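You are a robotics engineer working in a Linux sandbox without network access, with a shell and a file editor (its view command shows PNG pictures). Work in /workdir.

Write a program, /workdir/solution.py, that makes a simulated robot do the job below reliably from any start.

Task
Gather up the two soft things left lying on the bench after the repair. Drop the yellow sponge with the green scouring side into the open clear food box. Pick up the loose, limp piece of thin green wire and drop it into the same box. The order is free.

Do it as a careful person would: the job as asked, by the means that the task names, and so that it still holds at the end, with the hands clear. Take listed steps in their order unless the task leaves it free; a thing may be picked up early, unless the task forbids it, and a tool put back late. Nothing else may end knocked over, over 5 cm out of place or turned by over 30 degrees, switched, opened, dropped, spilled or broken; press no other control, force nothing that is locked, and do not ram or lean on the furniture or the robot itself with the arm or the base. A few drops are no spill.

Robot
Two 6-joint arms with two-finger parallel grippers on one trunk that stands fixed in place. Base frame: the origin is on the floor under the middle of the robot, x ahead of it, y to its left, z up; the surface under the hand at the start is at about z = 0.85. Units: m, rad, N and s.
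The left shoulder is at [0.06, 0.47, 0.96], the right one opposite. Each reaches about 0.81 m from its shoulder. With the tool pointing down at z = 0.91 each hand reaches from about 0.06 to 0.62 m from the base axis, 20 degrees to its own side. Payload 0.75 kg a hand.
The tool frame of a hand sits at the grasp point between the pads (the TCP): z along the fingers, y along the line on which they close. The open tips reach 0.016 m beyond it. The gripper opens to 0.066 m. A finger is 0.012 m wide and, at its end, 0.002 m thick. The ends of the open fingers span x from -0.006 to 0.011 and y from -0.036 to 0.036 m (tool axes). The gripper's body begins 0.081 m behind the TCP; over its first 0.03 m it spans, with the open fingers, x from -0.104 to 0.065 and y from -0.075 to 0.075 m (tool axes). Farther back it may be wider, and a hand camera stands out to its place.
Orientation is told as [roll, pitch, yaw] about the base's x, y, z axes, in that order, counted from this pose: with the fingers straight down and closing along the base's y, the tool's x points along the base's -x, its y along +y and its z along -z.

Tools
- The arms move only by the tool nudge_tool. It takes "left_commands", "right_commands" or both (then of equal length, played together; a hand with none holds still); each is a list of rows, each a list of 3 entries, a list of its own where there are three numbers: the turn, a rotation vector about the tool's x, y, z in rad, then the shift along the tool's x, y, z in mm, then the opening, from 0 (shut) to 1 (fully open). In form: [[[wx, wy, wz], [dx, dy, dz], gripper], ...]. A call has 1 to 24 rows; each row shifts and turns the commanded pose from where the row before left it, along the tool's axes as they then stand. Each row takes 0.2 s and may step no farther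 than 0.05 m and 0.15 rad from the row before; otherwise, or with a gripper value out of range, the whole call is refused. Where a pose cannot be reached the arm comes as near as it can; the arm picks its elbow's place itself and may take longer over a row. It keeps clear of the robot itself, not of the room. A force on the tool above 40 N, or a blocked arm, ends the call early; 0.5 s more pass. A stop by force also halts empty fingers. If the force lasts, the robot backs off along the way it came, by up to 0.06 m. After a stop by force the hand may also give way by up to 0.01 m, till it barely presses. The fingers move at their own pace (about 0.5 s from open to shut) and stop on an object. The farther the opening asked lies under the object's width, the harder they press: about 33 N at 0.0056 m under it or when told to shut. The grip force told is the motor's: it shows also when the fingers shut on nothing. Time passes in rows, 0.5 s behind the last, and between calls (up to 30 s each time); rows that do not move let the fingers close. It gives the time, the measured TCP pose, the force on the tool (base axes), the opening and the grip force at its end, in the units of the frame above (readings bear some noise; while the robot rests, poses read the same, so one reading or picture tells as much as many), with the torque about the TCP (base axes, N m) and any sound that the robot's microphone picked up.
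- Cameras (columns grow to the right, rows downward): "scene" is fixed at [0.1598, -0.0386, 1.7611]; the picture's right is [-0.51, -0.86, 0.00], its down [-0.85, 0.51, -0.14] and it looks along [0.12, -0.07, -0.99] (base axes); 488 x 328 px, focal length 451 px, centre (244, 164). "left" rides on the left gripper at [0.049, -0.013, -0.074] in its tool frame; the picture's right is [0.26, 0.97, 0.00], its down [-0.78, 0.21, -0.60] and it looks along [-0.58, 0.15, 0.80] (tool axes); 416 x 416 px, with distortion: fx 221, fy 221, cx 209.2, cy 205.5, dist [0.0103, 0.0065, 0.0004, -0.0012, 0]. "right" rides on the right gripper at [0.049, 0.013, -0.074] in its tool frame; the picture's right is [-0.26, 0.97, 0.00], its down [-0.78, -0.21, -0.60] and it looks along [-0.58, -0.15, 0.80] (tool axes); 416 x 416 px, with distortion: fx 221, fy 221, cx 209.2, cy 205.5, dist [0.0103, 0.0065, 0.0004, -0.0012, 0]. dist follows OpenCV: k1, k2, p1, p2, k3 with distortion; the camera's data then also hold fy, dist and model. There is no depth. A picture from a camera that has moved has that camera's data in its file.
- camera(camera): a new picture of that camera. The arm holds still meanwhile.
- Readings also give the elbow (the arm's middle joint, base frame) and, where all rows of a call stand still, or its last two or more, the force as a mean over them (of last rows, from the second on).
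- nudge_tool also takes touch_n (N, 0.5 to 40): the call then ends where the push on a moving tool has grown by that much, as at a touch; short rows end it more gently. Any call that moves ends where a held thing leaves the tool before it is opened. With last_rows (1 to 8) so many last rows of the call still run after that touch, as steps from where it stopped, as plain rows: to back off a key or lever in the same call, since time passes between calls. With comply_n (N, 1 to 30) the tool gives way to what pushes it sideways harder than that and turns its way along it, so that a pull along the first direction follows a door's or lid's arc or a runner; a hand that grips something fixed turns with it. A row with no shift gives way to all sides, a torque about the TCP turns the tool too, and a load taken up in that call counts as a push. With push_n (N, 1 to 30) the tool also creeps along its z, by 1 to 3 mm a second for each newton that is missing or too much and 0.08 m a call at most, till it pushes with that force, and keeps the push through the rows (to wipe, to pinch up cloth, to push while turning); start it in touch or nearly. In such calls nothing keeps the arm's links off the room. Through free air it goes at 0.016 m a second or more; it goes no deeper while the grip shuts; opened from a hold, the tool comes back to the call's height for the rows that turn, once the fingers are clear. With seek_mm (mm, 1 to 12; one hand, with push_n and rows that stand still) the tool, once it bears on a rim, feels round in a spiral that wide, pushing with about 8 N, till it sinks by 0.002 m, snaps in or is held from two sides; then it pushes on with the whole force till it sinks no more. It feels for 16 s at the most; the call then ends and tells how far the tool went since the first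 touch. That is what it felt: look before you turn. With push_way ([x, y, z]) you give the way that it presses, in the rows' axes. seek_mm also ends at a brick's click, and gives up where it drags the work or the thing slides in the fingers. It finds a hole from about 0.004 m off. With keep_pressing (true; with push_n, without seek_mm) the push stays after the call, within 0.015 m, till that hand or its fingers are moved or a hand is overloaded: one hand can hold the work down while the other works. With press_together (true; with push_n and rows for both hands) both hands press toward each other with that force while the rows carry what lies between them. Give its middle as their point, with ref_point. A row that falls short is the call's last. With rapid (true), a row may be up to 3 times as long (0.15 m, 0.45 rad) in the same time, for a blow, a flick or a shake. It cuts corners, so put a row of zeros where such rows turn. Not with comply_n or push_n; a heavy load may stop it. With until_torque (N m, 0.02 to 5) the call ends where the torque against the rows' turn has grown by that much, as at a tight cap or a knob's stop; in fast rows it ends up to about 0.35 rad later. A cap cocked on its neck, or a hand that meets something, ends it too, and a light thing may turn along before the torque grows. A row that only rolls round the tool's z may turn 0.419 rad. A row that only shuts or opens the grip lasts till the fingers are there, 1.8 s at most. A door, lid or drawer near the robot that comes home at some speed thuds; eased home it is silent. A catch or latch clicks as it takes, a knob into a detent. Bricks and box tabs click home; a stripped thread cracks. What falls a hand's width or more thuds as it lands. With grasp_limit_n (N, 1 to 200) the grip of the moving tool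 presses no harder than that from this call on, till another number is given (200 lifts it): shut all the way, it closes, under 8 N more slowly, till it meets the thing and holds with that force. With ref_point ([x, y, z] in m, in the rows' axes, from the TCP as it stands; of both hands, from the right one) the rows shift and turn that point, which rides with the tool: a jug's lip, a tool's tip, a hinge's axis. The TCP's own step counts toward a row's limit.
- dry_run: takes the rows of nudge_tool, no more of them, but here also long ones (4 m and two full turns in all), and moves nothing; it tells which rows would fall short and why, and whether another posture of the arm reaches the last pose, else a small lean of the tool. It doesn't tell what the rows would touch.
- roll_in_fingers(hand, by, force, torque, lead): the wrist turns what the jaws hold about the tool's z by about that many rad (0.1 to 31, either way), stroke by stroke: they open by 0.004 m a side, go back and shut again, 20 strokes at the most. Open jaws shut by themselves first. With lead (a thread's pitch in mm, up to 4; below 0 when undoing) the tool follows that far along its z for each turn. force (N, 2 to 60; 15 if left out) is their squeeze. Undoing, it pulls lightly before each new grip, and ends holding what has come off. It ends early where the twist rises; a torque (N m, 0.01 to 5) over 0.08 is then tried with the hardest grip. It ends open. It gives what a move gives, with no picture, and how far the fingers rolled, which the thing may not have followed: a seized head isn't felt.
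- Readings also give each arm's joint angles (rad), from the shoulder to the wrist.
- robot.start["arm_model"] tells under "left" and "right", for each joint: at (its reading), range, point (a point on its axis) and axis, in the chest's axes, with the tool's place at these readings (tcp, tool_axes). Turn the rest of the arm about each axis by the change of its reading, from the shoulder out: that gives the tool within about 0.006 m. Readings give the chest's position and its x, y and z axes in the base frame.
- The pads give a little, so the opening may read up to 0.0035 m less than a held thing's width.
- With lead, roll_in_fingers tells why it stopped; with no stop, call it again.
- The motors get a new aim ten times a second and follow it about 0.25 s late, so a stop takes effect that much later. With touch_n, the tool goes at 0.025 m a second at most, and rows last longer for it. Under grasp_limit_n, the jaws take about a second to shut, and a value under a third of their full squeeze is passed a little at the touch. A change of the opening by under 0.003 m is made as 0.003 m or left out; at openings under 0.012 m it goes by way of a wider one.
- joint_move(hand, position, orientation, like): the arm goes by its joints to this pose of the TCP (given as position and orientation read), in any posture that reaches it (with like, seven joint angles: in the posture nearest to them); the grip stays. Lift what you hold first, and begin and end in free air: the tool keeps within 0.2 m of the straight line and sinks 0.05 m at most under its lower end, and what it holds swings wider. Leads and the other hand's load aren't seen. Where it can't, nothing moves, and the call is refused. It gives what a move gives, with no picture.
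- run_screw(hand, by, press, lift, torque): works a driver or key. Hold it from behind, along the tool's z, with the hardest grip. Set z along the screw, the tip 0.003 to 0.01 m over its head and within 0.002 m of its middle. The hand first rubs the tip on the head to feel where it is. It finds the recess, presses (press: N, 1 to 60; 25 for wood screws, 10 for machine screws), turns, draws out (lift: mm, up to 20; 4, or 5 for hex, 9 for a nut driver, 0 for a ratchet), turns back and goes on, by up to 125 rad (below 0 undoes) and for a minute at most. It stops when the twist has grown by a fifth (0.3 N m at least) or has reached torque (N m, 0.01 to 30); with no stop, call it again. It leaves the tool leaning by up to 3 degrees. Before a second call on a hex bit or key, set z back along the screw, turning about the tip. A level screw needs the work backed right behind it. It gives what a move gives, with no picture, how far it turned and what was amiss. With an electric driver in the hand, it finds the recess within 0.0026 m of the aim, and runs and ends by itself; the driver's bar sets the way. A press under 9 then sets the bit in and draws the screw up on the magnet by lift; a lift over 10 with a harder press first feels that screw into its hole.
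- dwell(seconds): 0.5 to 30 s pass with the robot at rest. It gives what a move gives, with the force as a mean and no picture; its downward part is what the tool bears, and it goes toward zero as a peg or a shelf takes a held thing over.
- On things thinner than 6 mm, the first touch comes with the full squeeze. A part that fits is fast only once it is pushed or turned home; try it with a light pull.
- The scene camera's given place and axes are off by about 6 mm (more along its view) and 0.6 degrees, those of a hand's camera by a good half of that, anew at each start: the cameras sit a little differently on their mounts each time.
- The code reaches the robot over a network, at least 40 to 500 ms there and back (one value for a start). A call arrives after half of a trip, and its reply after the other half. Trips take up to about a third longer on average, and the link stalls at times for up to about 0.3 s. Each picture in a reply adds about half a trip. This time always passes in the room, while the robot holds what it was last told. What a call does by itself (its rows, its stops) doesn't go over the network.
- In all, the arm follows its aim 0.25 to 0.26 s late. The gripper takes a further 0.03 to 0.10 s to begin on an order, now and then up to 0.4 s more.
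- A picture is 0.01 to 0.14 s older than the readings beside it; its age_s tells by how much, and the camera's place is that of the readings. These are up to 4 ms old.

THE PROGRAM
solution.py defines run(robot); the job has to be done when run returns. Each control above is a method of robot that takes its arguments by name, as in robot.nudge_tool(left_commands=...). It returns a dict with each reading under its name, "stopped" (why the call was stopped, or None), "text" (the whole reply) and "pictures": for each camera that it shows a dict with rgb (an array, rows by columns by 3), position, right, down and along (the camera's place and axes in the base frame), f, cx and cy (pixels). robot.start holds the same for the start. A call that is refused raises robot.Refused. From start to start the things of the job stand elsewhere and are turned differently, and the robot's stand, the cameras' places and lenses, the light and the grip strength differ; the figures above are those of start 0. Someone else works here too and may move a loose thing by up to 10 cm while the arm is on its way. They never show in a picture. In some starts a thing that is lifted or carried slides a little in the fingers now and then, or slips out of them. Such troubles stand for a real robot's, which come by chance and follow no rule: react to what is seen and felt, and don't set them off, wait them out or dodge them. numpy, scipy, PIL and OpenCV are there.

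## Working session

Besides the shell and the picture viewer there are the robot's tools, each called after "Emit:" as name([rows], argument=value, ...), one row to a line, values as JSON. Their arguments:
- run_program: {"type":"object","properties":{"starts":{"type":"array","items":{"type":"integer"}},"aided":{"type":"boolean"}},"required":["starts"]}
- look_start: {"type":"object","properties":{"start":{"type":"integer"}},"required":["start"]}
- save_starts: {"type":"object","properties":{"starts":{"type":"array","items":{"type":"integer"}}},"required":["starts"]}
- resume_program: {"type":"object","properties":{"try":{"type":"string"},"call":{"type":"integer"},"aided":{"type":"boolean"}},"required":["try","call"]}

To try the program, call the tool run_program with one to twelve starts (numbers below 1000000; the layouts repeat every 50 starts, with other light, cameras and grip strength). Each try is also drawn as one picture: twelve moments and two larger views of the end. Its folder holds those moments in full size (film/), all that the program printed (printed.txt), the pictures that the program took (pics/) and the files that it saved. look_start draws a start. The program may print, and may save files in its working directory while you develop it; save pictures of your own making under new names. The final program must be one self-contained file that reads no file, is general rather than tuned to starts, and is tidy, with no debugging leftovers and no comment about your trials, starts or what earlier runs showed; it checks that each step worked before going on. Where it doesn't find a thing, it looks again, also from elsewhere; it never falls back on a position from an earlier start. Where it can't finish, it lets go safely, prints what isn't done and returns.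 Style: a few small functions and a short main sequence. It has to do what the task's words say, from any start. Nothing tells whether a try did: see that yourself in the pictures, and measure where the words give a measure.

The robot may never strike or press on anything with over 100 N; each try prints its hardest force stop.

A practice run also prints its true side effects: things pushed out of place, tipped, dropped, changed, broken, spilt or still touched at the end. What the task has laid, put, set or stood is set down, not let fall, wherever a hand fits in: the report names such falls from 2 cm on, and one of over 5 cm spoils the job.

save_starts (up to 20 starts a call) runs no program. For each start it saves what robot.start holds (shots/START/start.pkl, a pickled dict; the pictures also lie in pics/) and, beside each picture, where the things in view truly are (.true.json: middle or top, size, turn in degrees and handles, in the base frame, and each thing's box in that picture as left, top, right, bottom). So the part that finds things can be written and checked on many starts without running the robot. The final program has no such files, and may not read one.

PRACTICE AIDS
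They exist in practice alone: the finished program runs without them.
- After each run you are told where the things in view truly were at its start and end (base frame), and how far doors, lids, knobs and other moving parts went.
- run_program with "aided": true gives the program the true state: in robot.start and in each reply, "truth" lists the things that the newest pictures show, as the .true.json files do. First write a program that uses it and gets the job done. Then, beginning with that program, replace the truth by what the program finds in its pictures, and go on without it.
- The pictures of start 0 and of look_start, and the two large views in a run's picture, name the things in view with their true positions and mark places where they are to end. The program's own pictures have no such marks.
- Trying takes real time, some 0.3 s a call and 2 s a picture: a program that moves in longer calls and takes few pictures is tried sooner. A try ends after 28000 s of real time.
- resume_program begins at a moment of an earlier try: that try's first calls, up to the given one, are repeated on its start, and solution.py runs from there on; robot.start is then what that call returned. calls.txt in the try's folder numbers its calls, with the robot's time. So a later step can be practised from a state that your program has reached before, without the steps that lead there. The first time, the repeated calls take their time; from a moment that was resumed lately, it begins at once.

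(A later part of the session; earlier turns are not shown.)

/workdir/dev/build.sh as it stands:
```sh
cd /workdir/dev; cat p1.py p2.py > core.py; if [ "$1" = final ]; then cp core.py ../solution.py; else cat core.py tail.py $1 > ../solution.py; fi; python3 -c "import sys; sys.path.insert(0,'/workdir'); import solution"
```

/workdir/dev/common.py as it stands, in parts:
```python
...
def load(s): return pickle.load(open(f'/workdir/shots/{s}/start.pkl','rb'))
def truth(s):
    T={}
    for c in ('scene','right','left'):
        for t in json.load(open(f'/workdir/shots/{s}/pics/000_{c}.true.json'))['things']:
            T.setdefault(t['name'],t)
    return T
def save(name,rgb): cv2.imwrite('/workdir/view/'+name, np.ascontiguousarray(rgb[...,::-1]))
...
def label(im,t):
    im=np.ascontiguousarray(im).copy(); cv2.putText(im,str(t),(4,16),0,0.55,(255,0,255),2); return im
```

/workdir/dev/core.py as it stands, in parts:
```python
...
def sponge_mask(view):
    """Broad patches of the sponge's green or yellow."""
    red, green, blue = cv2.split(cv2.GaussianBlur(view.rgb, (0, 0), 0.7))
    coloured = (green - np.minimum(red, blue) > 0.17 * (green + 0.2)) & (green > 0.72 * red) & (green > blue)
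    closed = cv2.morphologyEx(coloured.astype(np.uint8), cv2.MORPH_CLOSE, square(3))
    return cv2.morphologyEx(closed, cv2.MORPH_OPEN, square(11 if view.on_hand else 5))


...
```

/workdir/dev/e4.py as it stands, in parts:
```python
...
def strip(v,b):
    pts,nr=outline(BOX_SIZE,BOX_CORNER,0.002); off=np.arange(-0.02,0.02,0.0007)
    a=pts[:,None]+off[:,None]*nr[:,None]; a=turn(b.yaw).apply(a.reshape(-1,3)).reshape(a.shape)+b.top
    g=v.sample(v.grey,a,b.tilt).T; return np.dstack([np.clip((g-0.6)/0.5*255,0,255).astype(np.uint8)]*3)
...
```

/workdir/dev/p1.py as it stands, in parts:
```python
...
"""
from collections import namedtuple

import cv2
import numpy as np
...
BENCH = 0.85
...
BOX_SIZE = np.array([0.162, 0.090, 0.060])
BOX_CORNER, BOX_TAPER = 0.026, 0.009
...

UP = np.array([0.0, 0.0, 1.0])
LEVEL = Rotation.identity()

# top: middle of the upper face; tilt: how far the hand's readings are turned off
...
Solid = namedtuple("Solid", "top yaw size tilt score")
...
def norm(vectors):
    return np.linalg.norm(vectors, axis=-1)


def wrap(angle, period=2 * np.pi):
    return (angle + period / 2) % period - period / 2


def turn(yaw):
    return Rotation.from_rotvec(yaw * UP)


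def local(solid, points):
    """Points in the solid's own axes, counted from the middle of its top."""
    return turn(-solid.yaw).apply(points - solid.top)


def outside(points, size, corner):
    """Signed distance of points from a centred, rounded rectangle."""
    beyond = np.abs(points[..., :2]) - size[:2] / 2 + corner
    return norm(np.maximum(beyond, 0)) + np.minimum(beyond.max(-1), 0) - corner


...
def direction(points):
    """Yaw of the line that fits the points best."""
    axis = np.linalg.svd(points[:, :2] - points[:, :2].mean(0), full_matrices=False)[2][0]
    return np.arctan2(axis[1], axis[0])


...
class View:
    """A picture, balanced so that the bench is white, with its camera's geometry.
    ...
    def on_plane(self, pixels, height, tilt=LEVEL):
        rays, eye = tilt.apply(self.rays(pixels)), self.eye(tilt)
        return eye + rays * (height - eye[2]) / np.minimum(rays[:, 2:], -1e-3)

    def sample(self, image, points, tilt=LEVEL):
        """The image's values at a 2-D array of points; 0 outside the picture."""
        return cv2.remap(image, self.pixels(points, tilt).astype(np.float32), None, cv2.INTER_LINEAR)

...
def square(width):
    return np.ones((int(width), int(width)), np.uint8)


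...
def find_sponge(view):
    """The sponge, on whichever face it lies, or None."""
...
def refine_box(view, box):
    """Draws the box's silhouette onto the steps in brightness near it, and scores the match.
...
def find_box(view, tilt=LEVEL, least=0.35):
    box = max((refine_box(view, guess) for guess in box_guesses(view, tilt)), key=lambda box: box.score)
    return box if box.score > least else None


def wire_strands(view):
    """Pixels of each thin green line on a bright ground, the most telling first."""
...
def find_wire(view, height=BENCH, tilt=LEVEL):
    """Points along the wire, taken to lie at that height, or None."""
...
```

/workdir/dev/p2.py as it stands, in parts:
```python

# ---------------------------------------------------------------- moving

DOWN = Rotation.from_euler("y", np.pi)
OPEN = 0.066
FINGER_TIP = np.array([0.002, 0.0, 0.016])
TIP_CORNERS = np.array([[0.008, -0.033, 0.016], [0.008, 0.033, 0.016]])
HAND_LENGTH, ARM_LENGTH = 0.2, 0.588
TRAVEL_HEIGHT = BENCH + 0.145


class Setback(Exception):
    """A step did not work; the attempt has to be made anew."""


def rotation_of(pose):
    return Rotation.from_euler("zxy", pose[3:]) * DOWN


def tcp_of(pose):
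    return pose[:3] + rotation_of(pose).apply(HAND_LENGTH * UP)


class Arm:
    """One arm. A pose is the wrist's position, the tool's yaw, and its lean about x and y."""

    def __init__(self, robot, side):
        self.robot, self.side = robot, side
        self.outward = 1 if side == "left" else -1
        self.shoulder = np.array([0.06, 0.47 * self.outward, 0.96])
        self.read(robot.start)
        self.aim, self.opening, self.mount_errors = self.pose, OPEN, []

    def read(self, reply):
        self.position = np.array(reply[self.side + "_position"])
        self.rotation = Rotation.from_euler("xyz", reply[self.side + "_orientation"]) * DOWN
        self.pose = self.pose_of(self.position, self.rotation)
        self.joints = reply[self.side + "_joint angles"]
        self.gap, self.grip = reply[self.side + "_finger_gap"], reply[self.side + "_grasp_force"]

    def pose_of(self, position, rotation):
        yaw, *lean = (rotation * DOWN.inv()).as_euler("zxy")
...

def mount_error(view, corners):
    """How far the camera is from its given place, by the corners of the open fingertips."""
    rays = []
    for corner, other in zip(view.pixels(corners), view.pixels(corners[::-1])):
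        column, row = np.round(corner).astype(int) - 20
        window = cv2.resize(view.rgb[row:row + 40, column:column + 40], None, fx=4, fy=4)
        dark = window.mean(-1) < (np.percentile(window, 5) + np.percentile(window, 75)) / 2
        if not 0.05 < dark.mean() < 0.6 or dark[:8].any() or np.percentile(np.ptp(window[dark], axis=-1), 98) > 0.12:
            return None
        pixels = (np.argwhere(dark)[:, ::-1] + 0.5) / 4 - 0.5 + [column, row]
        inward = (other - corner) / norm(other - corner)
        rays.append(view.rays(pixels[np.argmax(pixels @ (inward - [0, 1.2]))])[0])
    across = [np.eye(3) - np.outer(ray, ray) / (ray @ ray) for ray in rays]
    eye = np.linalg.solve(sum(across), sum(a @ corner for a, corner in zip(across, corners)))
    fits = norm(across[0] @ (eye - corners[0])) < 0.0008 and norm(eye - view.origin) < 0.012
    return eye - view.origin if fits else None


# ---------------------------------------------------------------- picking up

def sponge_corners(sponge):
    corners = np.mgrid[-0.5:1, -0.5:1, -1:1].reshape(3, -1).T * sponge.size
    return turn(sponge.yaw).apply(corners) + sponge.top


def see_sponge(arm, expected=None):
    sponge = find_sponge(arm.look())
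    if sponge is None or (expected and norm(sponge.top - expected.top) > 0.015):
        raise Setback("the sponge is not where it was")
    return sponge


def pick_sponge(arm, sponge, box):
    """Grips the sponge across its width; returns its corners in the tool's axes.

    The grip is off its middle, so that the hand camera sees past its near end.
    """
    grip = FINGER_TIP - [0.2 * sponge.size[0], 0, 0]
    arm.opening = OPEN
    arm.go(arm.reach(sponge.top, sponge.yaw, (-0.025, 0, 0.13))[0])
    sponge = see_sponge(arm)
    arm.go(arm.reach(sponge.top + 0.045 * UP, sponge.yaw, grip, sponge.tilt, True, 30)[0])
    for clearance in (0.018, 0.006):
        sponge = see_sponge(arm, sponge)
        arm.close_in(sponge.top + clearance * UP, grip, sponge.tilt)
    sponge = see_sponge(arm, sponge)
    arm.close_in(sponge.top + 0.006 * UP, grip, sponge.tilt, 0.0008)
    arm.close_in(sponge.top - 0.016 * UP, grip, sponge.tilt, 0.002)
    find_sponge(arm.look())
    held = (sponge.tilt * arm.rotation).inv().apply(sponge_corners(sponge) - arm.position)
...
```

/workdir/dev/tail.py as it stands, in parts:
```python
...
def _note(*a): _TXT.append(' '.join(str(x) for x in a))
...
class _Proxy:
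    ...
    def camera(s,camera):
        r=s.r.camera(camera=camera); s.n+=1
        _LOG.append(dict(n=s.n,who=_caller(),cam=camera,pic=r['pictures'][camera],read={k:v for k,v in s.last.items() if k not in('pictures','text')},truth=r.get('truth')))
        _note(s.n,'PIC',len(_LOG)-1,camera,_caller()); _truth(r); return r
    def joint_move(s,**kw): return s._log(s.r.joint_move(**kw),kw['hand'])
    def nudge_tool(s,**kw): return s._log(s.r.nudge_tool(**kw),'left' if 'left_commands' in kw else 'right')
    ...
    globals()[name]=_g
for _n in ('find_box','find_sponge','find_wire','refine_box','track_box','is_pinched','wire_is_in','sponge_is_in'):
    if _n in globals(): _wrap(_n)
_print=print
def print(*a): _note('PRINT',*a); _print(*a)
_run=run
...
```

```bash
cd /workdir/dev; python3 - <<'EOF'
s=open('p2.py').read()
mount=s[s.index('def mount_error('):s.index('# ---------------------------------------------------------------- picking up')]
new='''

def sponge_corners(sponge):
    corners = np.mgrid[-0.5:1, -0.5:1, -1:1].reshape(3, -1).T * sponge.size
    return turn(sponge.yaw).apply(corners) + sponge.top


def beyond_rim(box, points):
    return outside(local(box, points), BOX_SIZE, BOX_CORNER)


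def sponge_is_in(view, box):
    sponge = find_sponge(view)
    if sponge is None:
        return False
    middle = view.pivot + (box.tilt * sponge.tilt.inv()).apply(sponge_corners(sponge).mean(0) - view.pivot)
    return beyond_rim(box, middle) < -0.018 and middle[2] < box.top[2] - 0.008


def wire_is_in(view, box):
    for pixels in wire_strands(view):
        on_floor = beyond_rim(box, view.on_plane(pixels, box.top[2] - BOX_SIZE[2] + 0.004, box.tilt))
        at_rim = beyond_rim(box, view.on_plane(pixels, box.top[2], box.tilt))
        if np.median(on_floor) < -0.011 and np.minimum(on_floor, at_rim).max() < 0:
            return True
    return False


''' + mount.rstrip() + '''


# ---------------------------------------------------------------- moving

class Setback(Exception):
    """A step did not work; the attempt has to be made anew."""


def rotation_of(pose):
    return Rotation.from_euler("zxy", pose[3:]) * DOWN


def tcp_of(pose):
    return pose[:3] + rotation_of(pose).apply(HAND_LENGTH * UP)


class Arm:
    """One arm. A pose is the wrist's position, the tool's yaw, and its lean about x and y."""

    def __init__(self, robot, side):
        self.robot, self.side = robot, side
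        self.outward = 1 if side == "left" else -1
        self.shoulder = np.array([0.06, 0.47 * self.outward, 0.96])
        self.read(robot.start)
        self.aim, self.opening, self.mount_errors = self.pose, OPEN, []

    def read(self, reply):
        self.position = np.array(reply[self.side + "_position"])
        self.rotation = Rotation.from_euler("xyz", reply[self.side + "_orientation"]) * DOWN
        self.pose = self.pose_of(self.position, self.rotation)
        self.joints = reply[self.side + "_joint angles"]
        self.gap, self.grip = reply[self.side + "_finger_gap"], reply[self.side + "_grasp_force"]

    def pose_of(self, position, rotation):
        yaw, *lean = (rotation * DOWN.inv()).as_euler("zxy")
        yaw = wrap(yaw + 0.6 * self.outward) - 0.6 * self.outward
        return np.r_[position - rotation.apply(HAND_LENGTH * UP), yaw, lean]

    def place(self, offset, tilt=LEVEL):
        """Where points given in the tool's axes are."""
        return self.position + (tilt * self.rotation).apply(offset)

    def distance(self, points):
        return norm((points - self.shoulder)[..., :2])

    def bearing(self, point):
        return np.arctan2(*(point - self.shoulder)[1::-1])

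    def holds(self):
        return self.grip > LEAST_GRIP and self.opening < OPEN

    def reach(self, point, heading, offset=(0, 0, 0), tilt=LEVEL, near=None, roll_cost=3):
        """The most upright pose that brings `offset` (tool axes) to `point`, and its cost.

        The fingers close across `heading`, with the yaw nearest to `near` or to the arm's bearing.
        """
        near = self.bearing(point) if near is None else near
        rolls, pitches = np.radians(np.mgrid[-50:51, -50:51].reshape(2, -1))
        yaws = np.full_like(rolls, near + wrap(heading - near, np.pi))
        rotations = Rotation.from_euler("xyz", np.c_[rolls, pitches, yaws]) * DOWN
        positions, rotations = point - rotations.apply(offset), tilt.inv() * rotations
        lack = norm(positions - rotations.apply(HAND_LENGTH * UP) - self.shoulder) - ARM_LENGTH
        costs = pitches ** 2 + roll_cost * rolls ** 2 + 1000 * lack.clip(0)
        best = np.argmin(costs)
        return self.pose_of(positions[best], rotations[best]), costs[best]

    def go(self, aim, step=0.03, rest=0, **options):
        """Moves the commanded pose to `aim` in even rows, with `rest` still ones after them."""
        change = aim - self.aim
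        swing = norm(change[4:])
        count = 1 + int(max((norm(change[:3]) + HAND_LENGTH * swing) / step, (abs(change[3]) + swing) / 0.14))
        poses = [self.aim + change * min(1, k / count) for k in range(count + rest + 1)]
        rows = [[(rotation_of(a).inv() * rotation_of(b)).as_rotvec().tolist(),
                 (1000 * rotation_of(a).inv().apply(tcp_of(b) - tcp_of(a))).tolist(), self.opening / OPEN]
                for a, b in zip(poses, poses[1:])]
        for first in range(0, len(rows), 24):
            reply = self.robot.nudge_tool(**{self.side + "_commands": rows[first:first + 24]}, **options)
            self.read(reply)
            if reply["stopped"] or "out of reach" in reply["text"]:
                self.aim = self.pose
                raise Setback(reply["stopped"] or f"the {self.side} arm fell short")
        self.aim = aim

    def close_in(self, point, offset, tilt=LEVEL, within=0.001):
        """Brings `offset` (tool axes) down to `point`.

        Shoulder and elbow stick when they reverse, so they only sink; the wrist steers.
        """
        for _ in range(8):
            x, y, z = point - self.place(offset, tilt)
            if np.hypot(x, y) < within and z > -0.002:
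                return
            sink = min(0.75 * z, -0.002) if z <= -0.002 else 0
            self.go(self.aim + [0, 0, sink, 0, y / HAND_LENGTH, -x / HAND_LENGTH], 0.012)

    def set_opening(self, opening, **options):
        """Works the fingers. A thing that gives way in them may end the call, which does no harm."""
        self.opening = opening
        with suppress(Setback):
            self.go(self.aim, **options)

    def rise(self, height=TRAVEL_HEIGHT):
        """Goes straight up to that height, leaning over where the arm gets too short."""
        if tcp_of(self.aim)[2] < height - 0.005:
            pose = self.aim + np.r_[(height - tcp_of(self.aim)[2]) * UP, 0, 0, 0]
            if norm(pose[:3] - self.shoulder) > ARM_LENGTH:
                pose = self.reach(tcp_of(pose), self.aim[3], near=self.aim[3], roll_cost=1)[0]
            self.go(pose, 0.02)

    def park(self):
        """Goes out of the scene camera's way; the move by joints sets the commanded pose exactly."""
        position, orientation = [0.24, 0.56 * self.outward, BENCH + 0.25], [0, 0, -0.3 * self.outward]
        if norm(self.position - position) > 0.05:
            self.rise()
            self.opening = OPEN
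            self.go(self.pose_of(position, turn(orientation[2]) * DOWN), 0.04)
            self.read(self.robot.joint_move(hand=self.side, position=position, orientation=orientation,
                                            like=self.joints))

    def look(self):
        """A view of the hand camera, corrected for how the camera sits on its mount."""
        view = View(self.robot.camera(camera=self.side)["pictures"][self.side], self.position)
        error = mount_error(view, self.place(TIP_CORNERS)) if self.gap > OPEN - 0.001 else None
        if error is not None:
            self.mount_errors.append(self.rotation.inv().apply(error))
        if self.mount_errors:
            view.origin = view.origin + self.rotation.apply(np.median(self.mount_errors, axis=0))
        return view

    def look_at(self, point, heading, distance):
        """Brings the open hand over a point and takes a view from there."""
        self.rise()
        self.opening = OPEN
        self.go(self.reach(point, heading, (-0.22 * distance, 0, distance), roll_cost=1)[0])
        return self.look()


# ---------------------------------------------------------------- looking for things

def look_from_above(robot):
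    return View(robot.camera(camera="scene")["pictures"]["scene"])


def locate(name, find, scene, arms):
    """Finds a thing in the scene camera's view, or else by looking round with the hands."""
    found = find(scene)
    for arm in arms:
        for x, y in SEARCH_SPOTS:
            if found is None:
                spot = np.array([x, y * arm.outward, BENCH])
                found = find(arm.look_at(spot, arm.bearing(spot), 0.19))
        arm.park()
    if found is None:
        raise Setback(f"the {name} is not to be seen")
    return found


def inspect(arm, rough):
    """Looks into the box; returns the view and the box as this hand sees it in this posture."""
    for distance in (0.115, 0.14, 0.095):
        view = arm.look_at(rough.top, rough.yaw, distance)
        box = find_box(view, least=0.5)
        if box and norm(box.top - rough.top) < 0.04 and abs(wrap(box.yaw - rough.yaw, np.pi)) < 0.15:
            return view, box._replace(yaw=arm.pose[3] + wrap(box.yaw - arm.pose[3], np.pi))
    raise Setback("the box is not where it was")


def moved_box(robot, rough):
    """The box in the scene camera's view if it now stands elsewhere, else None."""
    scene = look_from_above(robot)
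    box = find_box(scene)
    if (box and box.score > refine_box(scene, rough).score - 0.05 and norm(box.top - rough.top) < 0.15
            and (norm((box.top - rough.top)[:2]) > 0.008 or abs(wrap(box.yaw - rough.yaw, np.pi)) > 0.1)):
        return box
    return None


def free_spot(scene, box, arms, cell=0.005):
    """A place on the bare bench that both arms reach well."""
    grid = np.mgrid[0.15:0.6:cell, -0.3:0.3:cell, BENCH:1:1][..., 0].transpose(1, 2, 0)
    bare = view_is_bare(scene, grid) & (beyond_rim(box, grid.reshape(-1, 3)).reshape(grid.shape[:2]) > 0.01)
    room = cell * cv2.distanceTransform(bare.astype(np.uint8), cv2.DIST_L2, 5)
    costs = np.max([arm.distance(grid) for arm in arms], axis=0) + 5 * (0.07 - room).clip(0)
    return grid[np.unravel_index(np.argmin(costs), costs.shape)]


def view_is_bare(view, grid):
    return view.sample(cv2.erode(view.rgb.min(-1), square(3)), grid) > 0.5


# ---------------------------------------------------------------- picking up

def lift(arm, name):
    """Raises the hand a little, makes sure that it holds something, and goes on up."""
    arm.rise(arm.position[2] + 0.04)
    if not arm.holds():
        raise Setback(f"the fingers missed the {name}")
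    arm.rise()


def see_sponge(view, expected=None, within=0.015):
    sponge = find_sponge(view)
    if sponge is None or (expected and norm(sponge.top - expected.top) > within):
        raise Setback("the sponge is not where it was")
    return sponge


def pick_sponge(arm, sponge, box):
    """Grips the sponge across its width; returns its corners in the tool's axes."""
    sponge = see_sponge(arm.look_at(sponge.top, sponge.yaw, 0.13))
    arm.go(arm.reach(sponge.top + 0.045 * UP, sponge.yaw, FINGER_TIP, sponge.tilt, arm.pose[3], 30)[0])
    for clearance in (0.018, 0.006, 0.006):
        sponge = see_sponge(arm.look(), sponge)
        arm.close_in(sponge.top + clearance * UP, FINGER_TIP, sponge.tilt)
    arm.close_in(sponge.top - 0.016 * UP, FINGER_TIP, sponge.tilt, 0.002)
    see_sponge(arm.look(), sponge, 0.008)
    held = (sponge.tilt * arm.rotation).inv().apply(sponge_corners(sponge) - arm.position)
    arm.set_opening(sponge.size[1] - SPONGE_SQUEEZE)
    lift(arm, "sponge")
    return held - [0, held[:, 1].mean(), 0]


def stretch_of(wire, index):
    """The middle and the direction of the stretch of wire round one of its points."""
    around = wire[norm(wire - wire[index]) < 0.01]
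    return around.mean(0), direction(around)


def wire_grasp(wire, box):
    """The stretch to pinch: near the wire's middle, and clear of the box."""
    farthest = norm(wire[:, None] - wire).max(1)
    return stretch_of(wire, np.argmin(farthest + 2 * (0.035 - beyond_rim(box, wire)).clip(0)))


def see_wire(view, expected=None):
    wire = find_wire(view)
    if wire is None or (expected is not None and norm(wire - expected).min() > 0.015):
        raise Setback("the wire is not where it was")
    return wire


def pick_wire(arm, wire, box):
    """Pinches the wire; returns points in the tool's axes where it may be, lying flat or hanging.

    The fingers stop just short of shut, since the crushed wire clings to them.
    """
    wire = see_wire(arm.look_at(*wire_grasp(wire, box), 0.14))
    point, heading = wire_grasp(wire, box)
    along, across, _ = turn(-heading).apply(wire - point).T
    arm.opening = 0.02
    arm.go(arm.reach(point + 0.045 * UP, heading, FINGER_TIP, near=arm.pose[3])[0])
    for clearance in (0.016, 0.012):
        wire = see_wire(arm.look(), point)
        point, _ = stretch_of(wire, np.argmin(norm(wire - point)))
        arm.close_in(point + clearance * UP, FINGER_TIP, within=0.002)
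    arm.go(arm.aim, rest=8, push_n=3)
    arm.set_opening(WIRE_PINCH, rest=5, push_n=3)
    arm.aim = np.r_[arm.pose[:3] - 0.008 * UP, arm.aim[3:]]
    shapes = np.r_[np.c_[along, across, 0 * along], np.c_[along, 0 * along, -np.abs(across)]]
    held = FINGER_TIP + (arm.rotation.inv() * turn(heading)).apply(shapes)
    lift(arm, "wire")
    return held


# ---------------------------------------------------------------- letting go

def middle_of(points):
    return (points.min(0) + points.max(0)) / 2


def hand_outline(opening):
    """Points on the fingers' flanks, the camera and the gripper's body, in the tool's axes."""
    back = np.linspace(0, 0.097, 25)
    flanks = [np.c_[x + widening * back, side * (opening / 2 + 0.003 + 0.4 * back), 0.016 - back]
              for side in (-1, 1) for x, widening in ((0.011, 0.2), (-0.006, -0.2))]
    body = [[x, y, -0.081] for x in (-0.104, 0, 0.065) for y in (-0.075, 0, 0.075)]
    return np.vstack(flanks + [body, [0.07, 0, -0.06]])


def depth_of(held, rotation):
    """How far the load or the fingers reach down below the load's middle."""
    return -rotation.apply(np.vstack([held, TIP_CORNERS]) - middle_of(held))[:, 2].min()


def carry(arm, held, point, heading, tilt=LEVEL):
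    """Brings the load well clear above a point, with its length along `heading`."""
    height = 0.07
    for _ in range(2):
        pose = arm.reach(point + height * UP, heading + direction(held), middle_of(held), tilt, heading)[0]
        height = 0.04 + depth_of(held, rotation_of(pose))
    arm.go(pose, 0.02)
    if not arm.holds():
        raise Setback("the load has slipped out of the fingers")


def set_down(arm, held, spot, heading):
    """Lays the load on the bench."""
    arm.rise()
    carry(arm, held, spot + 0.06 * UP, arm.bearing(spot) + wrap(heading - arm.bearing(spot), np.pi))
    arm.close_in(spot + depth_of(held, arm.rotation) * UP, middle_of(held), within=0.006)
    arm.set_opening(OPEN)
    arm.rise()


def drop_in(arm, held, box):
    """Lowers the load into the box as far as the opening hand fits, and lets it go."""
    opening, middle = min(arm.opening + 0.022, OPEN), middle_of(held)
    hand = (turn(-box.yaw) * box.tilt * arm.rotation).apply(hand_outline(opening) - middle)
    over_rim = outside(hand, BOX_SIZE, BOX_CORNER) > -0.006
    depth = depth_of(held, box.tilt * arm.rotation)
    for height in (depth + 0.01, max(0.002 - hand[over_rim, 2].min(), depth + 0.01 - BOX_SIZE[2])):
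        arm.close_in(box.top + height * UP, middle, box.tilt, 0.002)
    arm.look()
    arm.set_opening(opening, rest=2)
    arm.look()
    arm.rise()


# ---------------------------------------------------------------- the job

Item = namedtuple("Item", "name find middle pick is_in")
ITEMS = [Item("wire", find_wire, middle_of, pick_wire, wire_is_in),
         Item("sponge", find_sponge, lambda sponge: sponge.top, pick_sponge, sponge_is_in)]


def drop_cost(arm, box):
    return arm.reach(box.top + 0.06 * UP, box.yaw, FINGER_TIP)[1]


def drops_well(arm, arms, box):
    return drop_cost(arm, box) <= max(MOST_LEAN ** 2, min(drop_cost(each, box) for each in arms))


def deliver(arm, arms, held, scene, rough, box):
    """Drops the load in the box, following it if it is moved; returns where the scene shows the box.

    If only the other arm gets at the box, the load is laid down within its reach instead.
    """
    for _ in range(4):
        if not drops_well(arm, arms, rough):
            spot, other = free_spot(scene, rough, arms), arms[arms[0] is arm]
            set_down(arm, held, spot, other.bearing(spot))
            return None
        carry(arm, held, box.top, box.yaw, box.tilt)
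        moved = moved_box(arm.robot, rough)
        if moved is None:
            drop_in(arm, held, box)
            return rough
        shift = np.r_[(moved.top - rough.top)[:2], 0]
        box, rough = box._replace(top=box.top + shift, yaw=box.yaw + wrap(moved.yaw - rough.yaw, np.pi)), moved
    raise Setback("the box does not stay in one place")


def fetch(item, arms, scene, rough):
    """One attempt at a thing; returns whether it is then seen in the box."""
    thing = locate(item.name, item.find, scene, arms)
    spot = np.r_[item.middle(thing)[:2], BENCH]
    arm = min(arms, key=lambda arm: 100 * max(arm.distance(spot) - PICK_RANGE, 0) + min(drop_cost(arm, rough), 2))
    box = rough
    if drops_well(arm, arms, rough):
        view, box = inspect(arm, rough)
        if item.is_in(view, box):
            return True
    held = item.pick(arm, thing, box)
    heading = arm.pose[3]
    try:
        rough = deliver(arm, arms, held, scene, rough, box)
    except Setback:
        if arm.holds():
            set_down(arm, held, spot, heading)
        raise
    return rough is not None and item.is_in(*inspect(arm, rough))


def is_astray(item, scene, box):
    thing = item.find(scene)
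    return thing is not None and beyond_rim(box, item.middle(thing)) > 0.005


def clear_away(arms):
    for arm in arms:
        for _ in range(3):
            with suppress(Setback, arm.robot.Refused):
                arm.park()


def run(robot):
    arms = [Arm(robot, "right"), Arm(robot, "left")]
    left_out, tries = list(ITEMS), dict.fromkeys(ITEMS, 0)
    for _ in range(ATTEMPTS):
        try:
            clear_away(arms)
            scene = look_from_above(robot)
            box = locate("box", find_box, scene, arms)
            left_out = [item for item in ITEMS if item in left_out or is_astray(item, scene, box)]
            if not left_out:
                break
            item = min(left_out, key=lambda item: tries[item] // 5)
            tries[item] += 1
            if fetch(item, arms, scene, box):
                left_out.remove(item)
        except (Setback, robot.Refused) as setback:
            print("Starting over:", setback)
    clear_away(arms)
    for item in left_out:
        print(f"Not done: the {item.name} was not seen in the box.")
'''
open('p2.py','w').write(new)
p=open('p1.py').read()
p=p.replace("from collections import namedtuple\n","from collections import namedtuple\nfrom contextlib import suppress\n")
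p=p.replace('''UP = np.array([0.0, 0.0, 1.0])
LEVEL = Rotation.identity()
''','''OPEN, WIRE_PINCH, SPONGE_SQUEEZE = 0.066, 0.0015, 0.016
LEAST_GRIP = 0.55
FINGER_TIP = np.array([0.002, 0.0, 0.016])
TIP_CORNERS = np.array([[0.008, -0.033, 0.016], [0.008, 0.033, 0.016]])
HAND_LENGTH = 0.2
ARM_LENGTH = 0.578      # shoulder to wrist; on a straighter arm, friction reads as a large force
PICK_RANGE, MOST_LEAN = 0.64, 0.62
TRAVEL_HEIGHT = BENCH + 0.145
SEARCH_SPOTS = [(0.45, 0.4), (0.48, 0.17), (0.38, 0.0)]
ATTEMPTS = 16

UP = np.array([0.0, 0.0, 1.0])
LEVEL = Rotation.identity()
DOWN = Rotation.from_euler("y", np.pi)
''')
open('p1.py','w').write(p)
t=open('tail.py').read()
t=t.replace("'track_box','is_pinched',","'moved_box','free_spot',")
t=t.replace("_print=print\n","""ITEMS=[i._replace(find=globals()[i.find.__name__],is_in=globals()[i.is_in.__name__]) for i in ITEMS]
_print=print
""")
t=t.replace("def print(*a): _note('PRINT',*a); _print(*a)","def print(*a): _note('PRINT',*a)")
open('tail.py','w').write(t)
EOF
sh build.sh; cat > t2.py <<'EOF'
import sys; sys.path.insert(0,'/workdir/dev'); from common import *; import core as c
class R: pass
o=[]
for s in range(35):
    r=R(); r.start=load(s); T=truth(s); arms=[c.Arm(r,'right'),c.Arm(r,'left')]
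    b=T['food box']; box=c.Solid(np.r_[b['centre'][:2],0.91],np.radians(b['yaw']),c.BOX_SIZE,c.LEVEL,1)
    o.append(f"{s}:{c.drop_cost(arms[0],box)**.5:.2f}/{min(c.drop_cost(arms[1],box)**.5,9):.2f}")
print(' '.join(o))
EOF
python3 t2.py
```

```text
0:0.00/0.47 1:0.18/0.25 2:0.51/0.56 3:0.24/0.63 4:0.99/0.21 5:0.10/0.48 6:0.45/0.28 7:0.29/0.54 8:0.42/0.03 9:0.70/0.00 10:0.40/0.00 11:0.00/0.66 12:0.03/0.26 13:0.25/0.09 14:0.05/0.51 15:0.17/0.36 16:0.74/0.63 17:0.90/0.00 18:0.19/0.00 19:0.99/0.05 20:1.00/0.00 21:0.20/0.19 22:0.49/0.91 23:0.36/0.71 24:0.00/5.24 25:0.73/0.64 26:0.35/0.29 27:0.58/0.46 28:0.12/0.00 29:0.85/0.02 30:0.51/0.65 31:0.03/0.10 32:0.00/5.79 33:0.00/0.41 34:0.49/1.01
```

Emit:
run_program(starts=[0,4,53], aided=true)

```text
start 0: the program ran to its end; ended at 160 s after 114 calls; force stops 0; side effects: none; picture: runs/014_start0/film.png
truly, at the start (base frame, m): sponge middle [0.412, -0.216, 0.866]; food box middle [0.344, -0.074, 0.88], turned -15.0 degrees; green wire middle [0.513, -0.168, 0.851]
truly, at the end (base frame, m): sponge middle [0.351, -0.077, 0.872]; food box middle [0.344, -0.074, 0.88], turned -15.0 degrees; throttle slider middle [0.587, -0.542, 0.892], slid to -0.0 (shut 0.0, open 0.04); transmitter power switch middle [0.595, -0.588, 0.892], slid to 0.0 (shut 0.0, open 0.012); steering wheel middle [0.607, -0.65, 0.894], turned to 45.0 degrees (shut 0.0, open 90.0)
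truly, parts that move: steering wheel turns from 0 (shut) to 90 (open) degrees: 45 at the start, 45 to 45 on the way, 45 at the end; front left wheel turns from 0 (shut) to 360 (open) degrees: -0 at the start, -0 to -0 on the way, -0 at the end; suspension arm turns from 0 (shut) to 7 (open) degrees: -0 at the start, -0 to -0 on the way, -0 at the end; servo lead turns from 0 (shut) to 50 (open) degrees: -0 at the start, -0 to -0 on the way, -0 at the end; servo lead turns from 0 (shut) to 50 (open) degrees: 0 at the start, 0 to 0 on the way, 0 at the end; suspension arm turns from 0 (shut) to 7 (open) degrees: -0 at the start, -0 to -0 on the way, -0 at the end; servo lead turns from 0 (shut) to 50 (open) degrees: -0 at the start, -0 to -0 on the way, -0 at the end; steering knuckle turns from 0 (shut) to 16 (open) degrees: 0 at the start, 0 to 0 on the way, 0 at the end

start 4: the program ran to its end; ended at 254 s after 223 calls; force stops 0; side effects: none; picture: runs/014_start4/film.png
truly, at the start (base frame, m): sponge middle [0.326, -0.251, 0.866]; food box middle [0.46, 0.059, 0.88], turned 150.0 degrees; green wire middle [0.513, -0.068, 0.851]
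truly, at the end (base frame, m): sponge middle [0.467, 0.054, 0.872]; food box middle [0.459, 0.057, 0.88], turned 151.0 degrees; green wire middle [0.453, 0.047, 0.855]; transmitter power switch middle [0.595, -0.488, 0.892], slid to 0.0 (shut 0.0, open 0.012); throttle slider middle [0.587, -0.442, 0.892], slid to -0.0 (shut 0.0, open 0.04); steering wheel middle [0.607, -0.55, 0.894], turned to 45.0 degrees (shut 0.0, open 90.0); marker cone middle [0.605, -0.655, 0.871], turned -90.0 degrees
truly, parts that move: steering wheel turns from 0 (shut) to 90 (open) degrees: 45 at the start, 45 to 45 on the way, 45 at the end; front left wheel turns from 0 (shut) to 360 (open) degrees: -0 at the start, -0 to -0 on the way, -0 at the end; servo lead turns from 0 (shut) to 50 (open) degrees: -0 at the start, -0 to -0 on the way, -0 at the end; servo lead turns from 0 (shut) to 50 (open) degrees: 0 at the start, 0 to 0 on the way, 0 at the end; suspension arm turns from 0 (shut) to 7 (open) degrees: -0 at the start, -0 to -0 on the way, -0 at the end; rear left wheel turns from 0 (shut) to 360 (open) degrees: -0 at the start, -0 to -0 on the way, -0 at the end; motor fan turns from 0 (shut) to 360 (open) degrees: -0 at the start, -0 to -0 on the way, -0 at the end; steering knuckle turns from 0 (shut) to 16 (open) degrees: 0 at the start, 0 to 0 on the way, 0 at the end

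start 53: the program ran to its end; ended at 90 s after 75 calls; force stops 0; side effects: none; picture: runs/014_start53/film.png
truly, at the start (base frame, m): sponge middle [0.478, -0.358, 0.866]; food box middle [0.436, -0.038, 0.88], turned 5.0 degrees; green wire middle [0.513, -0.168, 0.851]; front left wheel middle [0.687, -0.102, 0.88], turned to -0.0 degrees (shut 0.0, open 360.0)
truly, at the end (base frame, m): sponge middle [0.439, -0.037, 0.872]; food box middle [0.436, -0.038, 0.88], turned 5.0 degrees; throttle slider middle [0.587, -0.542, 0.892], slid to -0.0 (shut 0.0, open 0.04); transmitter power switch middle [0.595, -0.588, 0.892], slid to 0.0 (shut 0.0, open 0.012); steering wheel middle [0.607, -0.65, 0.894], turned to 45.0 degrees (shut 0.0, open 90.0)
truly, parts that move: front left wheel turns from 0 (shut) to 360 (open) degrees: -0 at the start, -0 to -0 on the way, -0 at the end; throttle slider slides from 0 (shut) to 40 (open) mm: -0 at the start, -0 to -0 on the way, -0 at the end; transmitter power switch slides from 0 (shut) to 12 (open) mm: 0 at the start, 0 to 0 on the way, 0 at the end; steering wheel turns from 0 (shut) to 90 (open) degrees: 45 at the start, 45 to 45 on the way, 45 at the end; suspension arm turns from 0 (shut) to 7 (open) degrees: -0 at the start, -0 to -0 on the way, -0 at the end; servo lead turns from 0 (shut) to 50 (open) degrees: -0 at the start, -0 to -0 on the way, -0 at the end; servo lead turns from 0 (shut) to 50 (open) degrees: 0 at the start, 0 to 0 on the way, 0 at the end; steering knuckle turns from 0 (shut) to 16 (open) degrees: 0 at the start, 0 to 0 on the way, 0 at the end
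```

```bash
cd /workdir/dev; cat > summ.py <<'EOF'
import sys,glob,re,numpy as np
for d in sorted(glob.glob(f'/workdir/runs/{sys.argv[1]}*'),key=lambda d:(d.split('/')[-1][:3],int(d.split('start')[-1]))):
    try: L=open(d+'/notes.txt').read().split('\n')
    except Exception: print(d,'no notes'); continue
    ev=[]; T={}; t=''
    for l in L:
        m=re.match(r'\d+ t([\d.]+) ',l)
        if m: t=m.group(1)
        m=re.match(r'\s+TRUE (\w+ ?\w*) \(([^)]*)\)(.*)',l)
        if m: T[m.group(1).strip()]=(np.array(eval(m.group(2))),m.group(3).split())
        if l.startswith('PRINT'): ev.append(f'[{t}] '+l[6:].replace('Starting over: ','')[:70])
        if 'Traceback' in l: ev.append('CRASH '+[x for x in L if x][-1][:100])
        if re.match(r'\s+moved_box top',l): ev.append(f'[{t}] moved')
        if re.match(r'\s+free_spot',l): ev.append(f'[{t}] relay'+re.sub(r'\s+',' ',l[14:]))
        if re.match(r'\s+(wire|sponge)_is_in True',l): ev.append(l.split()[0][0].upper()+'in')
        if 'thud' in l: ev.append('thud')
    out=''
    if len(T)==3:
        b,x=T['food box']; a=np.radians(float(x[0])); Rm=np.array([[np.cos(a),np.sin(a),0],[-np.sin(a),np.cos(a),0],[0,0,1]])
        out=' '.join(f"{k[0]}{np.round(Rm@(T[k][0]-[b[0],b[1],.85])*1000).astype(int).tolist()}" for k in ('green wire','sponge'))
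    print(d.split('/')[-1],f't={t}',out,'|',' '.join(ev))
EOF
python3 summ.py 014; grep -v PIC ../runs/014_start0/notes.txt | grep -n -B14 -A2 'PRINT' | cut -c1-140 | head -50
```

```text
014_start0 t=159.2 g[6, 8, 5] s[8, -1, 22] | Win [77.5] stopped in row 1 (right hand): the held thing left the tool; the comma [106.6] stopped in row 2 (right hand): the held thing left the tool; the comma thud Sin
014_start4 t=254.2 g[0, 12, 5] s[-8, -1, 22] | [24.8] relay [360. -30. 850.] Win [98.5] relay [360. -30. 850.] [132.7] the fingers missed the sponge [160.2] the fingers missed the sponge [184.5] the fingers missed the sponge [210.5] the fingers missed the sponge Sin
014_start53 t=90.2 g[-5, 2, 5] s[3, 1, 22] | Win Sin
69-47 t69.1 r close_in<pick_sponge [ 414.2 -220.   909. ] [  0   3 104] Fz 6.7 gap 0.066 0.0  
70-48 t70.1 r close_in<pick_sponge [ 413.7 -220.4  907.3] [  0   3 103] Fz 7.1 gap 0.066 0.1  
71-     find_sponge top[ 415 -222  884] yaw103.6 tilt[ 3.4 -0.7] h32 s0.91
72-50 t71.8 r close_in<pick_sponge [ 414.1 -219.5  890. ] [  0   3 103] Fz 6.3 gap 0.066 0.1  
73-      TRUE sponge (0.413, -0.216, 0.867) 0.883
74-51 t72.9 r close_in<pick_sponge [ 413.2 -220.   885.1] [  0   3 103] Fz 6.9 gap 0.066 0.0  
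75-      TRUE sponge (0.412, -0.216, 0.866) 0.882
76-     find_sponge top[ 415 -222  883] yaw103.7 tilt[ 3.5 -1. ] h32 s0.93
77-53 t74.7 r set_opening<pick_sponge [ 413.  -220.2  884.3] [  1   3 103] Fz 3.0 gap 0.0443 5.3  
78-      TRUE sponge (0.411, -0.216, 0.866) 0.882
79-54 t75.9 r rise<lift [ 409.  -223.   902.3] [  3   4 104] Fz -9.5 gap 0.0442 4.3  
80-      TRUE sponge (0.407, -0.22, 0.881) 0.901
81-55 t77.5 r rise<lift [ 410.  -222.8  917.6] [  3   4 104] Fz 0.7 gap 0.0442 4.3 stopped in row 1 (right hand): the held thing left the to
82-      TRUE sponge (0.407, -0.219, 0.896) 0.916
83:PRINT Starting over: stopped in row 1 (right hand): the held thing left the tool; the commanded pose is now the measured one
84-56 t79.0 r rise<park [ 407.9 -224.6  981.3] [  5   5 103] Fz -9.3 gap 0.0442 4.0  
85-      TRUE sponge (0.404, -0.222, 0.96) 0.98
--
97-64 t95.3 r pick_sponge<fetch [ 401.7 -227.5  945.5] [  1   2 102] Fz 5.8 gap 0.066 0.1  
98-     find_sponge top[ 404 -228  884] yaw102.2 tilt[ 2.9 -0.1] h32 s0.92
99-66 t97.0 r close_in<pick_sponge [ 403.4 -225.7  924.9] [  1   2 102] Fz 7.1 gap 0.066 0.0  
100-67 t98.0 r close_in<pick_sponge [ 402.4 -226.2  919.9] [  1   2 102] Fz 6.9 gap 0.066 0.0  
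101-     find_sponge top[ 404 -229  884] yaw102.2 tilt[ 3.3 -0.5] h32 s0.93
102-69 t99.5 r close_in<pick_sponge [ 403.8 -226.9  910.6] [  1   2 102] Fz 7.1 gap 0.066 0.1  
103-70 t100.4 r close_in<pick_sponge [ 403.7 -226.8  907.3] [  1   2 102] Fz 5.9 gap 0.066 0.0  
104-     find_sponge top[ 404 -229  884] yaw102.3 tilt[ 3.3 -0.7] h32 s0.92
105-72 t102.1 r close_in<pick_sponge [ 403.3 -227.3  889.7] [  1   2 102] Fz 5.1 gap 0.066 0.1  
106-73 t103.1 r close_in<pick_sponge [ 404.3 -228.3  885. ] [  1   3 102] Fz 7.6 gap 0.066 0.0  
107-     find_sponge top[ 405 -229  883] yaw102.3 tilt[ 3.5 -0.9] h32 s0.88
108-75 t104.9 r set_opening<pick_sponge [ 404.9 -227.8  884.5] [  1   3 102] Fz 5.8 gap 0.0442 4.5  
109-76 t106.6 r rise<lift [ 400.6 -231.   904.2] [  3   4 102] Fz -0.2 gap 0.044 4.0 stopped in row 2 (right hand): the held thing left the 
110-      TRUE sponge (0.398, -0.226, 0.883) 0.902
111:PRINT Starting over: stopped in row 2 (right hand): the held thing left the tool; the commanded pose is now the measured one
112-77 t108.4 r rise<park [ 400.1 -232.   980. ] [  5   5 102] Fz -9.8 gap 0.044 4.3  
113-      TRUE sponge (0.397, -0.228, 0.958) 0.979
```

```bash
cd /workdir/dev; grep -v PIC ../runs/014_start4/notes.txt | grep -B7 -A3 'PRINT' | cut -c1-130 | head -26; grep -A8 'set_opening<pick_sponge' ../runs/014_start4/notes.txt | grep 'r rise\|l rise\|set_op' | cut -c1-130 | tail -4
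```

```text
107 t130.4 l close_in<pick_sponge [353.4 -24.1 892.8] [ -1 -10 -59] Fz 7.7 gap 0.0658 0.2  
      TRUE sponge (0.359, -0.034, 0.867) 0.885
     find_sponge top[355 -24 892] yaw121.1 tilt[ 1.  -5.3] h32 s0.70
109 t131.8 l set_opening<pick_sponge [353.6 -23.6 892.4] [ -1  -9 -59] Fz 4.1 gap 0.0437 2.5  
      TRUE sponge (0.357, -0.035, 0.866) 0.883
110 t132.7 l rise<lift [351.5 -19.8 912. ] [ -1  -7 -59] Fz -6.3 gap 0.0425 0.2  
      TRUE sponge (0.356, -0.03, 0.866) 0.882
PRINT Starting over: the fingers missed the sponge
111 t134.2 l rise<park [353.3 -22.9 961.6] [ -1  -9 -59] Fz -8.0 gap 0.0425 0.0  
112 t138.0 l park<clear_away [ 241.2  555.8 1094. ] [ -1   1 -18] Fz -11.0 gap 0.066 0.0  
113 t138.8 l park<clear_away [ 239.1  559.5 1094.5] [ -1   1 -17] Fz -8.5 gap 0.066 0.1  
--
133 t157.3 l close_in<pick_sponge [350.9 -21.1 893.4] [ -1  -8 -60] Fz 6.6 gap 0.066 0.0  
      TRUE sponge (0.356, -0.03, 0.866) 0.884
     find_sponge top[352 -21 892] yaw119.9 tilt[ 0.2 -4.3] h32 s0.76
135 t159.0 l set_opening<pick_sponge [351.8 -20.5 892. ] [ -1  -8 -60] Fz -1.6 gap 0.0438 2.7 stopped in row 1 (left hand): the he
      TRUE sponge (0.355, -0.031, 0.866) 0.883
136 t160.2 l rise<lift [350.4 -18.1 915.3] [ -1  -6 -60] Fz -8.5 gap 0.0425 0.1  
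      TRUE sponge (0.355, -0.028, 0.866) 0.882
PRINT Starting over: the fingers missed the sponge
137 t161.6 l rise<park [351.8 -20.6 976.4] [  0 -10 -60] Fz -9.1 gap 0.0425 0.1  
138 t165.4 l park<clear_away [ 238.5  558.1 1091.7] [ -2  -1 -18] Fz -10.2 gap 0.0655 0.1  
139 t166.2 l park<clear_away [ 238.4  559.4 1095.6] [ -1   0 -17] Fz -9.3 gap 0.0655 0.0  
--
156 t182.3 l close_in<pick_sponge [349.8 -19.4 894. ] [ -1  -8 -61] Fz 7.0 gap 0.0658 0.0  
      TRUE sponge (0.356, -0.028, 0.866) 0.883
183 t212.1 l rise<park [348.5 -14.  974.9] [  0  -9 -61] Fz -6.2 gap 0.0449 0.1  
203 t233.1 l set_opening<pick_sponge [353.  -16.7 886.4] [  0  -7 -63] Fz -1.9 gap 0.0434 4.5 stopped in row 1 (left hand): the he
204 t234.3 l rise<lift [351.4 -13.7 908.1] [  0  -5 -63] Fz -8.6 gap 0.0431 4.2  
205 t235.9 l rise<lift [354.  -15.9 974.8] [  2  -9 -62] Fz -9.3 gap 0.0431 4.7  
```

```bash
cd /workdir/dev; grep -A1 'PIC' ../runs/014_start4/notes.txt | grep -A1 'left' | grep -v '^--' | grep -v TRUE | paste - - | grep -i 'sponge' | cut -c1-130 | sed -n '1,7p;25,31p'; cat > ov.py <<'EOF'
import sys; from common import *; import core as c
run=sys.argv[1]; log=pickle.load(open(glob.glob(f'/workdir/runs/{run}')[0]+'/log.pkl','rb')); k=float(sys.argv[3]) if len(sys.argv)>3 else 0.8
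ims=[]
for i in map(int,sys.argv[2].split(',')):
    e=log[i]; im=np.ascontiguousarray(e['pic']['rgb']).copy()
    v=c.View(e['pic'],None if e['cam']=='scene' else np.array(e['read'][e['cam']+'_position']))
    if len(sys.argv)>4:
        for ct in cv2.findContours(c.sponge_mask(v),cv2.RETR_EXTERNAL,cv2.CHAIN_APPROX_NONE)[0]: im[ct[:,0,1],ct[:,0,0]]=(255,0,0)
    ims.append(label(cv2.resize(im,None,fx=k,fy=k,interpolation=cv2.INTER_AREA),f"{i} {e['who'][:12]}"))
save('a.png',grid(ims,min(len(ims),int(1500/416/k))))
EOF
```

```text
96 PIC 21 left look_at<pick_sponge	     find_sponge top[355 -29 895] yaw120.4 tilt[-2.3 -3.3] h32 s0.89
98 PIC 22 left pick_sponge<fetch	     find_sponge top[354 -27 893] yaw120.1 tilt[-2.1 -3.2] h32 s0.88
101 PIC 23 left pick_sponge<fetch	     find_sponge top[354 -26 892] yaw120.4 tilt[-2.2 -2.8] h32 s0.88
104 PIC 24 left pick_sponge<fetch	     find_sponge top[354 -26 892] yaw120.4 tilt[-2.1 -2.8] h32 s0.86
108 PIC 25 left pick_sponge<fetch	     find_sponge top[355 -24 892] yaw121.1 tilt[ 1.  -5.3] h32 s0.70
118 PIC 28 left look_at<pick_sponge	     find_sponge top[352 -26 894] yaw119.3 tilt[-2.5 -3.4] h32 s0.88
120 PIC 29 left pick_sponge<fetch	     find_sponge top[351 -23 893] yaw119.2 tilt[-2.3 -2.9] h32 s0.89
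202 PIC 53 left pick_sponge<fetch	     find_sponge top[354 -16 886] yaw117.3 tilt[-1.4 -3. ] h32 s0.83
```

```bash
cd /workdir/dev; python3 ov.py 014_start4 21,24,25,53 0.8 m; grep -B3 -A12 'PIC 52' ../runs/014_start4/notes.txt | cut -c1-120
```

```text
     find_sponge top[353 -17 887] yaw117.4 tilt[-2.  -2.6] h32 s0.92
197 t228.8 l close_in<pick_sponge [352.2 -17.4 912.1] [  0  -7 -63] Fz 7.0 gap 0.0659 0.0  
198 t229.6 l close_in<pick_sponge [352.8 -16.1 909.3] [  1  -7 -63] Fz 3.6 gap 0.0659 0.1  
199 PIC 52 left pick_sponge<fetch
     find_sponge top[354 -17 887] yaw117.5 tilt[-1.8 -3. ] h32 s0.91
200 t230.7 l close_in<pick_sponge [353.  -16.7 894.6] [  1  -7 -63] Fz 6.6 gap 0.0659 0.0  
      TRUE sponge (0.353, -0.024, 0.866) 0.882
201 t231.5 l close_in<pick_sponge [353.3 -16.6 888.6] [  1  -7 -63] Fz 5.3 gap 0.0659 0.0  
      TRUE sponge (0.352, -0.024, 0.866) 0.882
202 PIC 53 left pick_sponge<fetch
     find_sponge top[354 -16 886] yaw117.3 tilt[-1.4 -3. ] h32 s0.83
203 t233.1 l set_opening<pick_sponge [353.  -16.7 886.4] [  0  -7 -63] Fz -1.9 gap 0.0434 4.5 stopped in row 1 (left han
204 t234.3 l rise<lift [351.4 -13.7 908.1] [  0  -5 -63] Fz -8.6 gap 0.0431 4.2  
      TRUE sponge (0.35, -0.021, 0.884) 0.902
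205 t235.9 l rise<lift [354.  -15.9 974.8] [  2  -9 -62] Fz -9.3 gap 0.0431 4.7  
      TRUE sponge (0.353, -0.025, 0.951) 0.968
```

View /workdir/view/a.png

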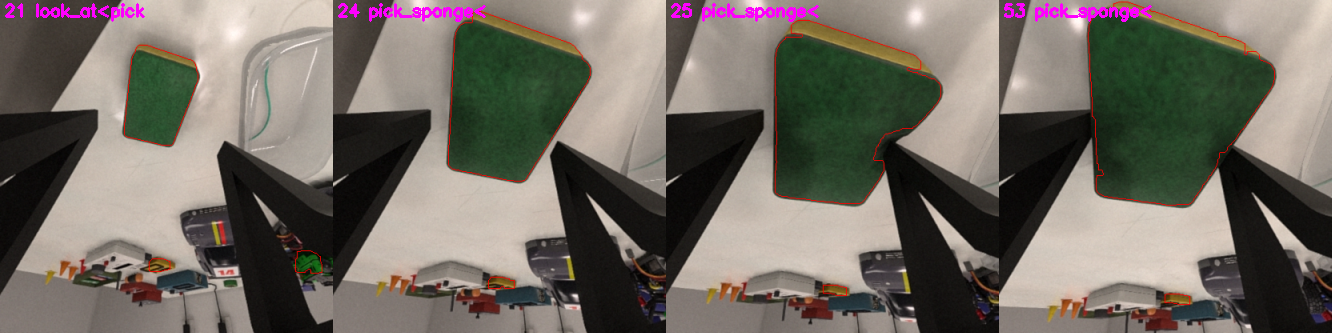

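```bash
cd /workdir/dev; cat > t3.py <<'EOF'
import sys; from common import *; import core as c
from scipy.spatial.transform import Rotation as R
for d in sorted(glob.glob(f'/workdir/runs/{sys.argv[1]}*')):
    log=pickle.load(open(d+'/log.pkl','rb'))
    for side in ('right','left'):
        o=[]
        for i,e in enumerate(log):
            if e['cam']!=side or e['read'][side+'_finger_gap']<0.065: continue
            p=np.array(e['read'][side+'_position']); r=R.from_euler('xyz',e['read'][side+'_orientation'])*c.DOWN
            v=c.View(e['pic'],p); m=c.mount_error(v,p+r.apply(c.TIP_CORNERS))
            o.append(f"{i}:"+('-' if m is None else ','.join(f'{x:.1f}' for x in r.inv().apply(m)*1000)))
        if o: print(d[-10:],side,' '.join(o))
EOF
python3 t3.py 014
```

```text
014_start0 right 1:-0.5,-2.9,4.0 2:0.4,-2.0,3.8 8:-0.5,-2.8,4.0 10:-0.3,-3.7,3.9 11:-0.5,-2.0,4.2 12:- 13:- 14:- 15:- 17:-0.6,-4.3,4.1 18:-0.9,-2.8,3.6 19:- 20:- 21:- 22:- 24:- 25:-0.4,-2.0,4.1 26:- 27:- 28:- 29:- 32:- 33:-0.8,-2.9,4.2
014_start4 right 1:-2.5,-2.4,1.1 14:- 15:- 16:- 17:- 18:-
014_start4 left 5:- 6:- 12:- 20:- 21:- 22:- 23:- 24:- 25:- 27:- 28:- 29:- 30:- 31:- 32:- 34:- 35:- 36:- 37:- 38:- 39:- 41:- 42:- 43:- 44:- 45:- 46:- 48:- 49:- 50:-3.5,4.4,6.1 51:- 52:- 53:- 56:- 57:-
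14_start53 right 1:-6.7,-4.7,5.4 2:-7.0,-3.1,5.7 8:-7.6,-3.6,5.6 10:-6.7,-4.4,5.3 11:-7.2,-3.4,5.5 12:- 13:- 14:- 15:- 18:- 19:-
```

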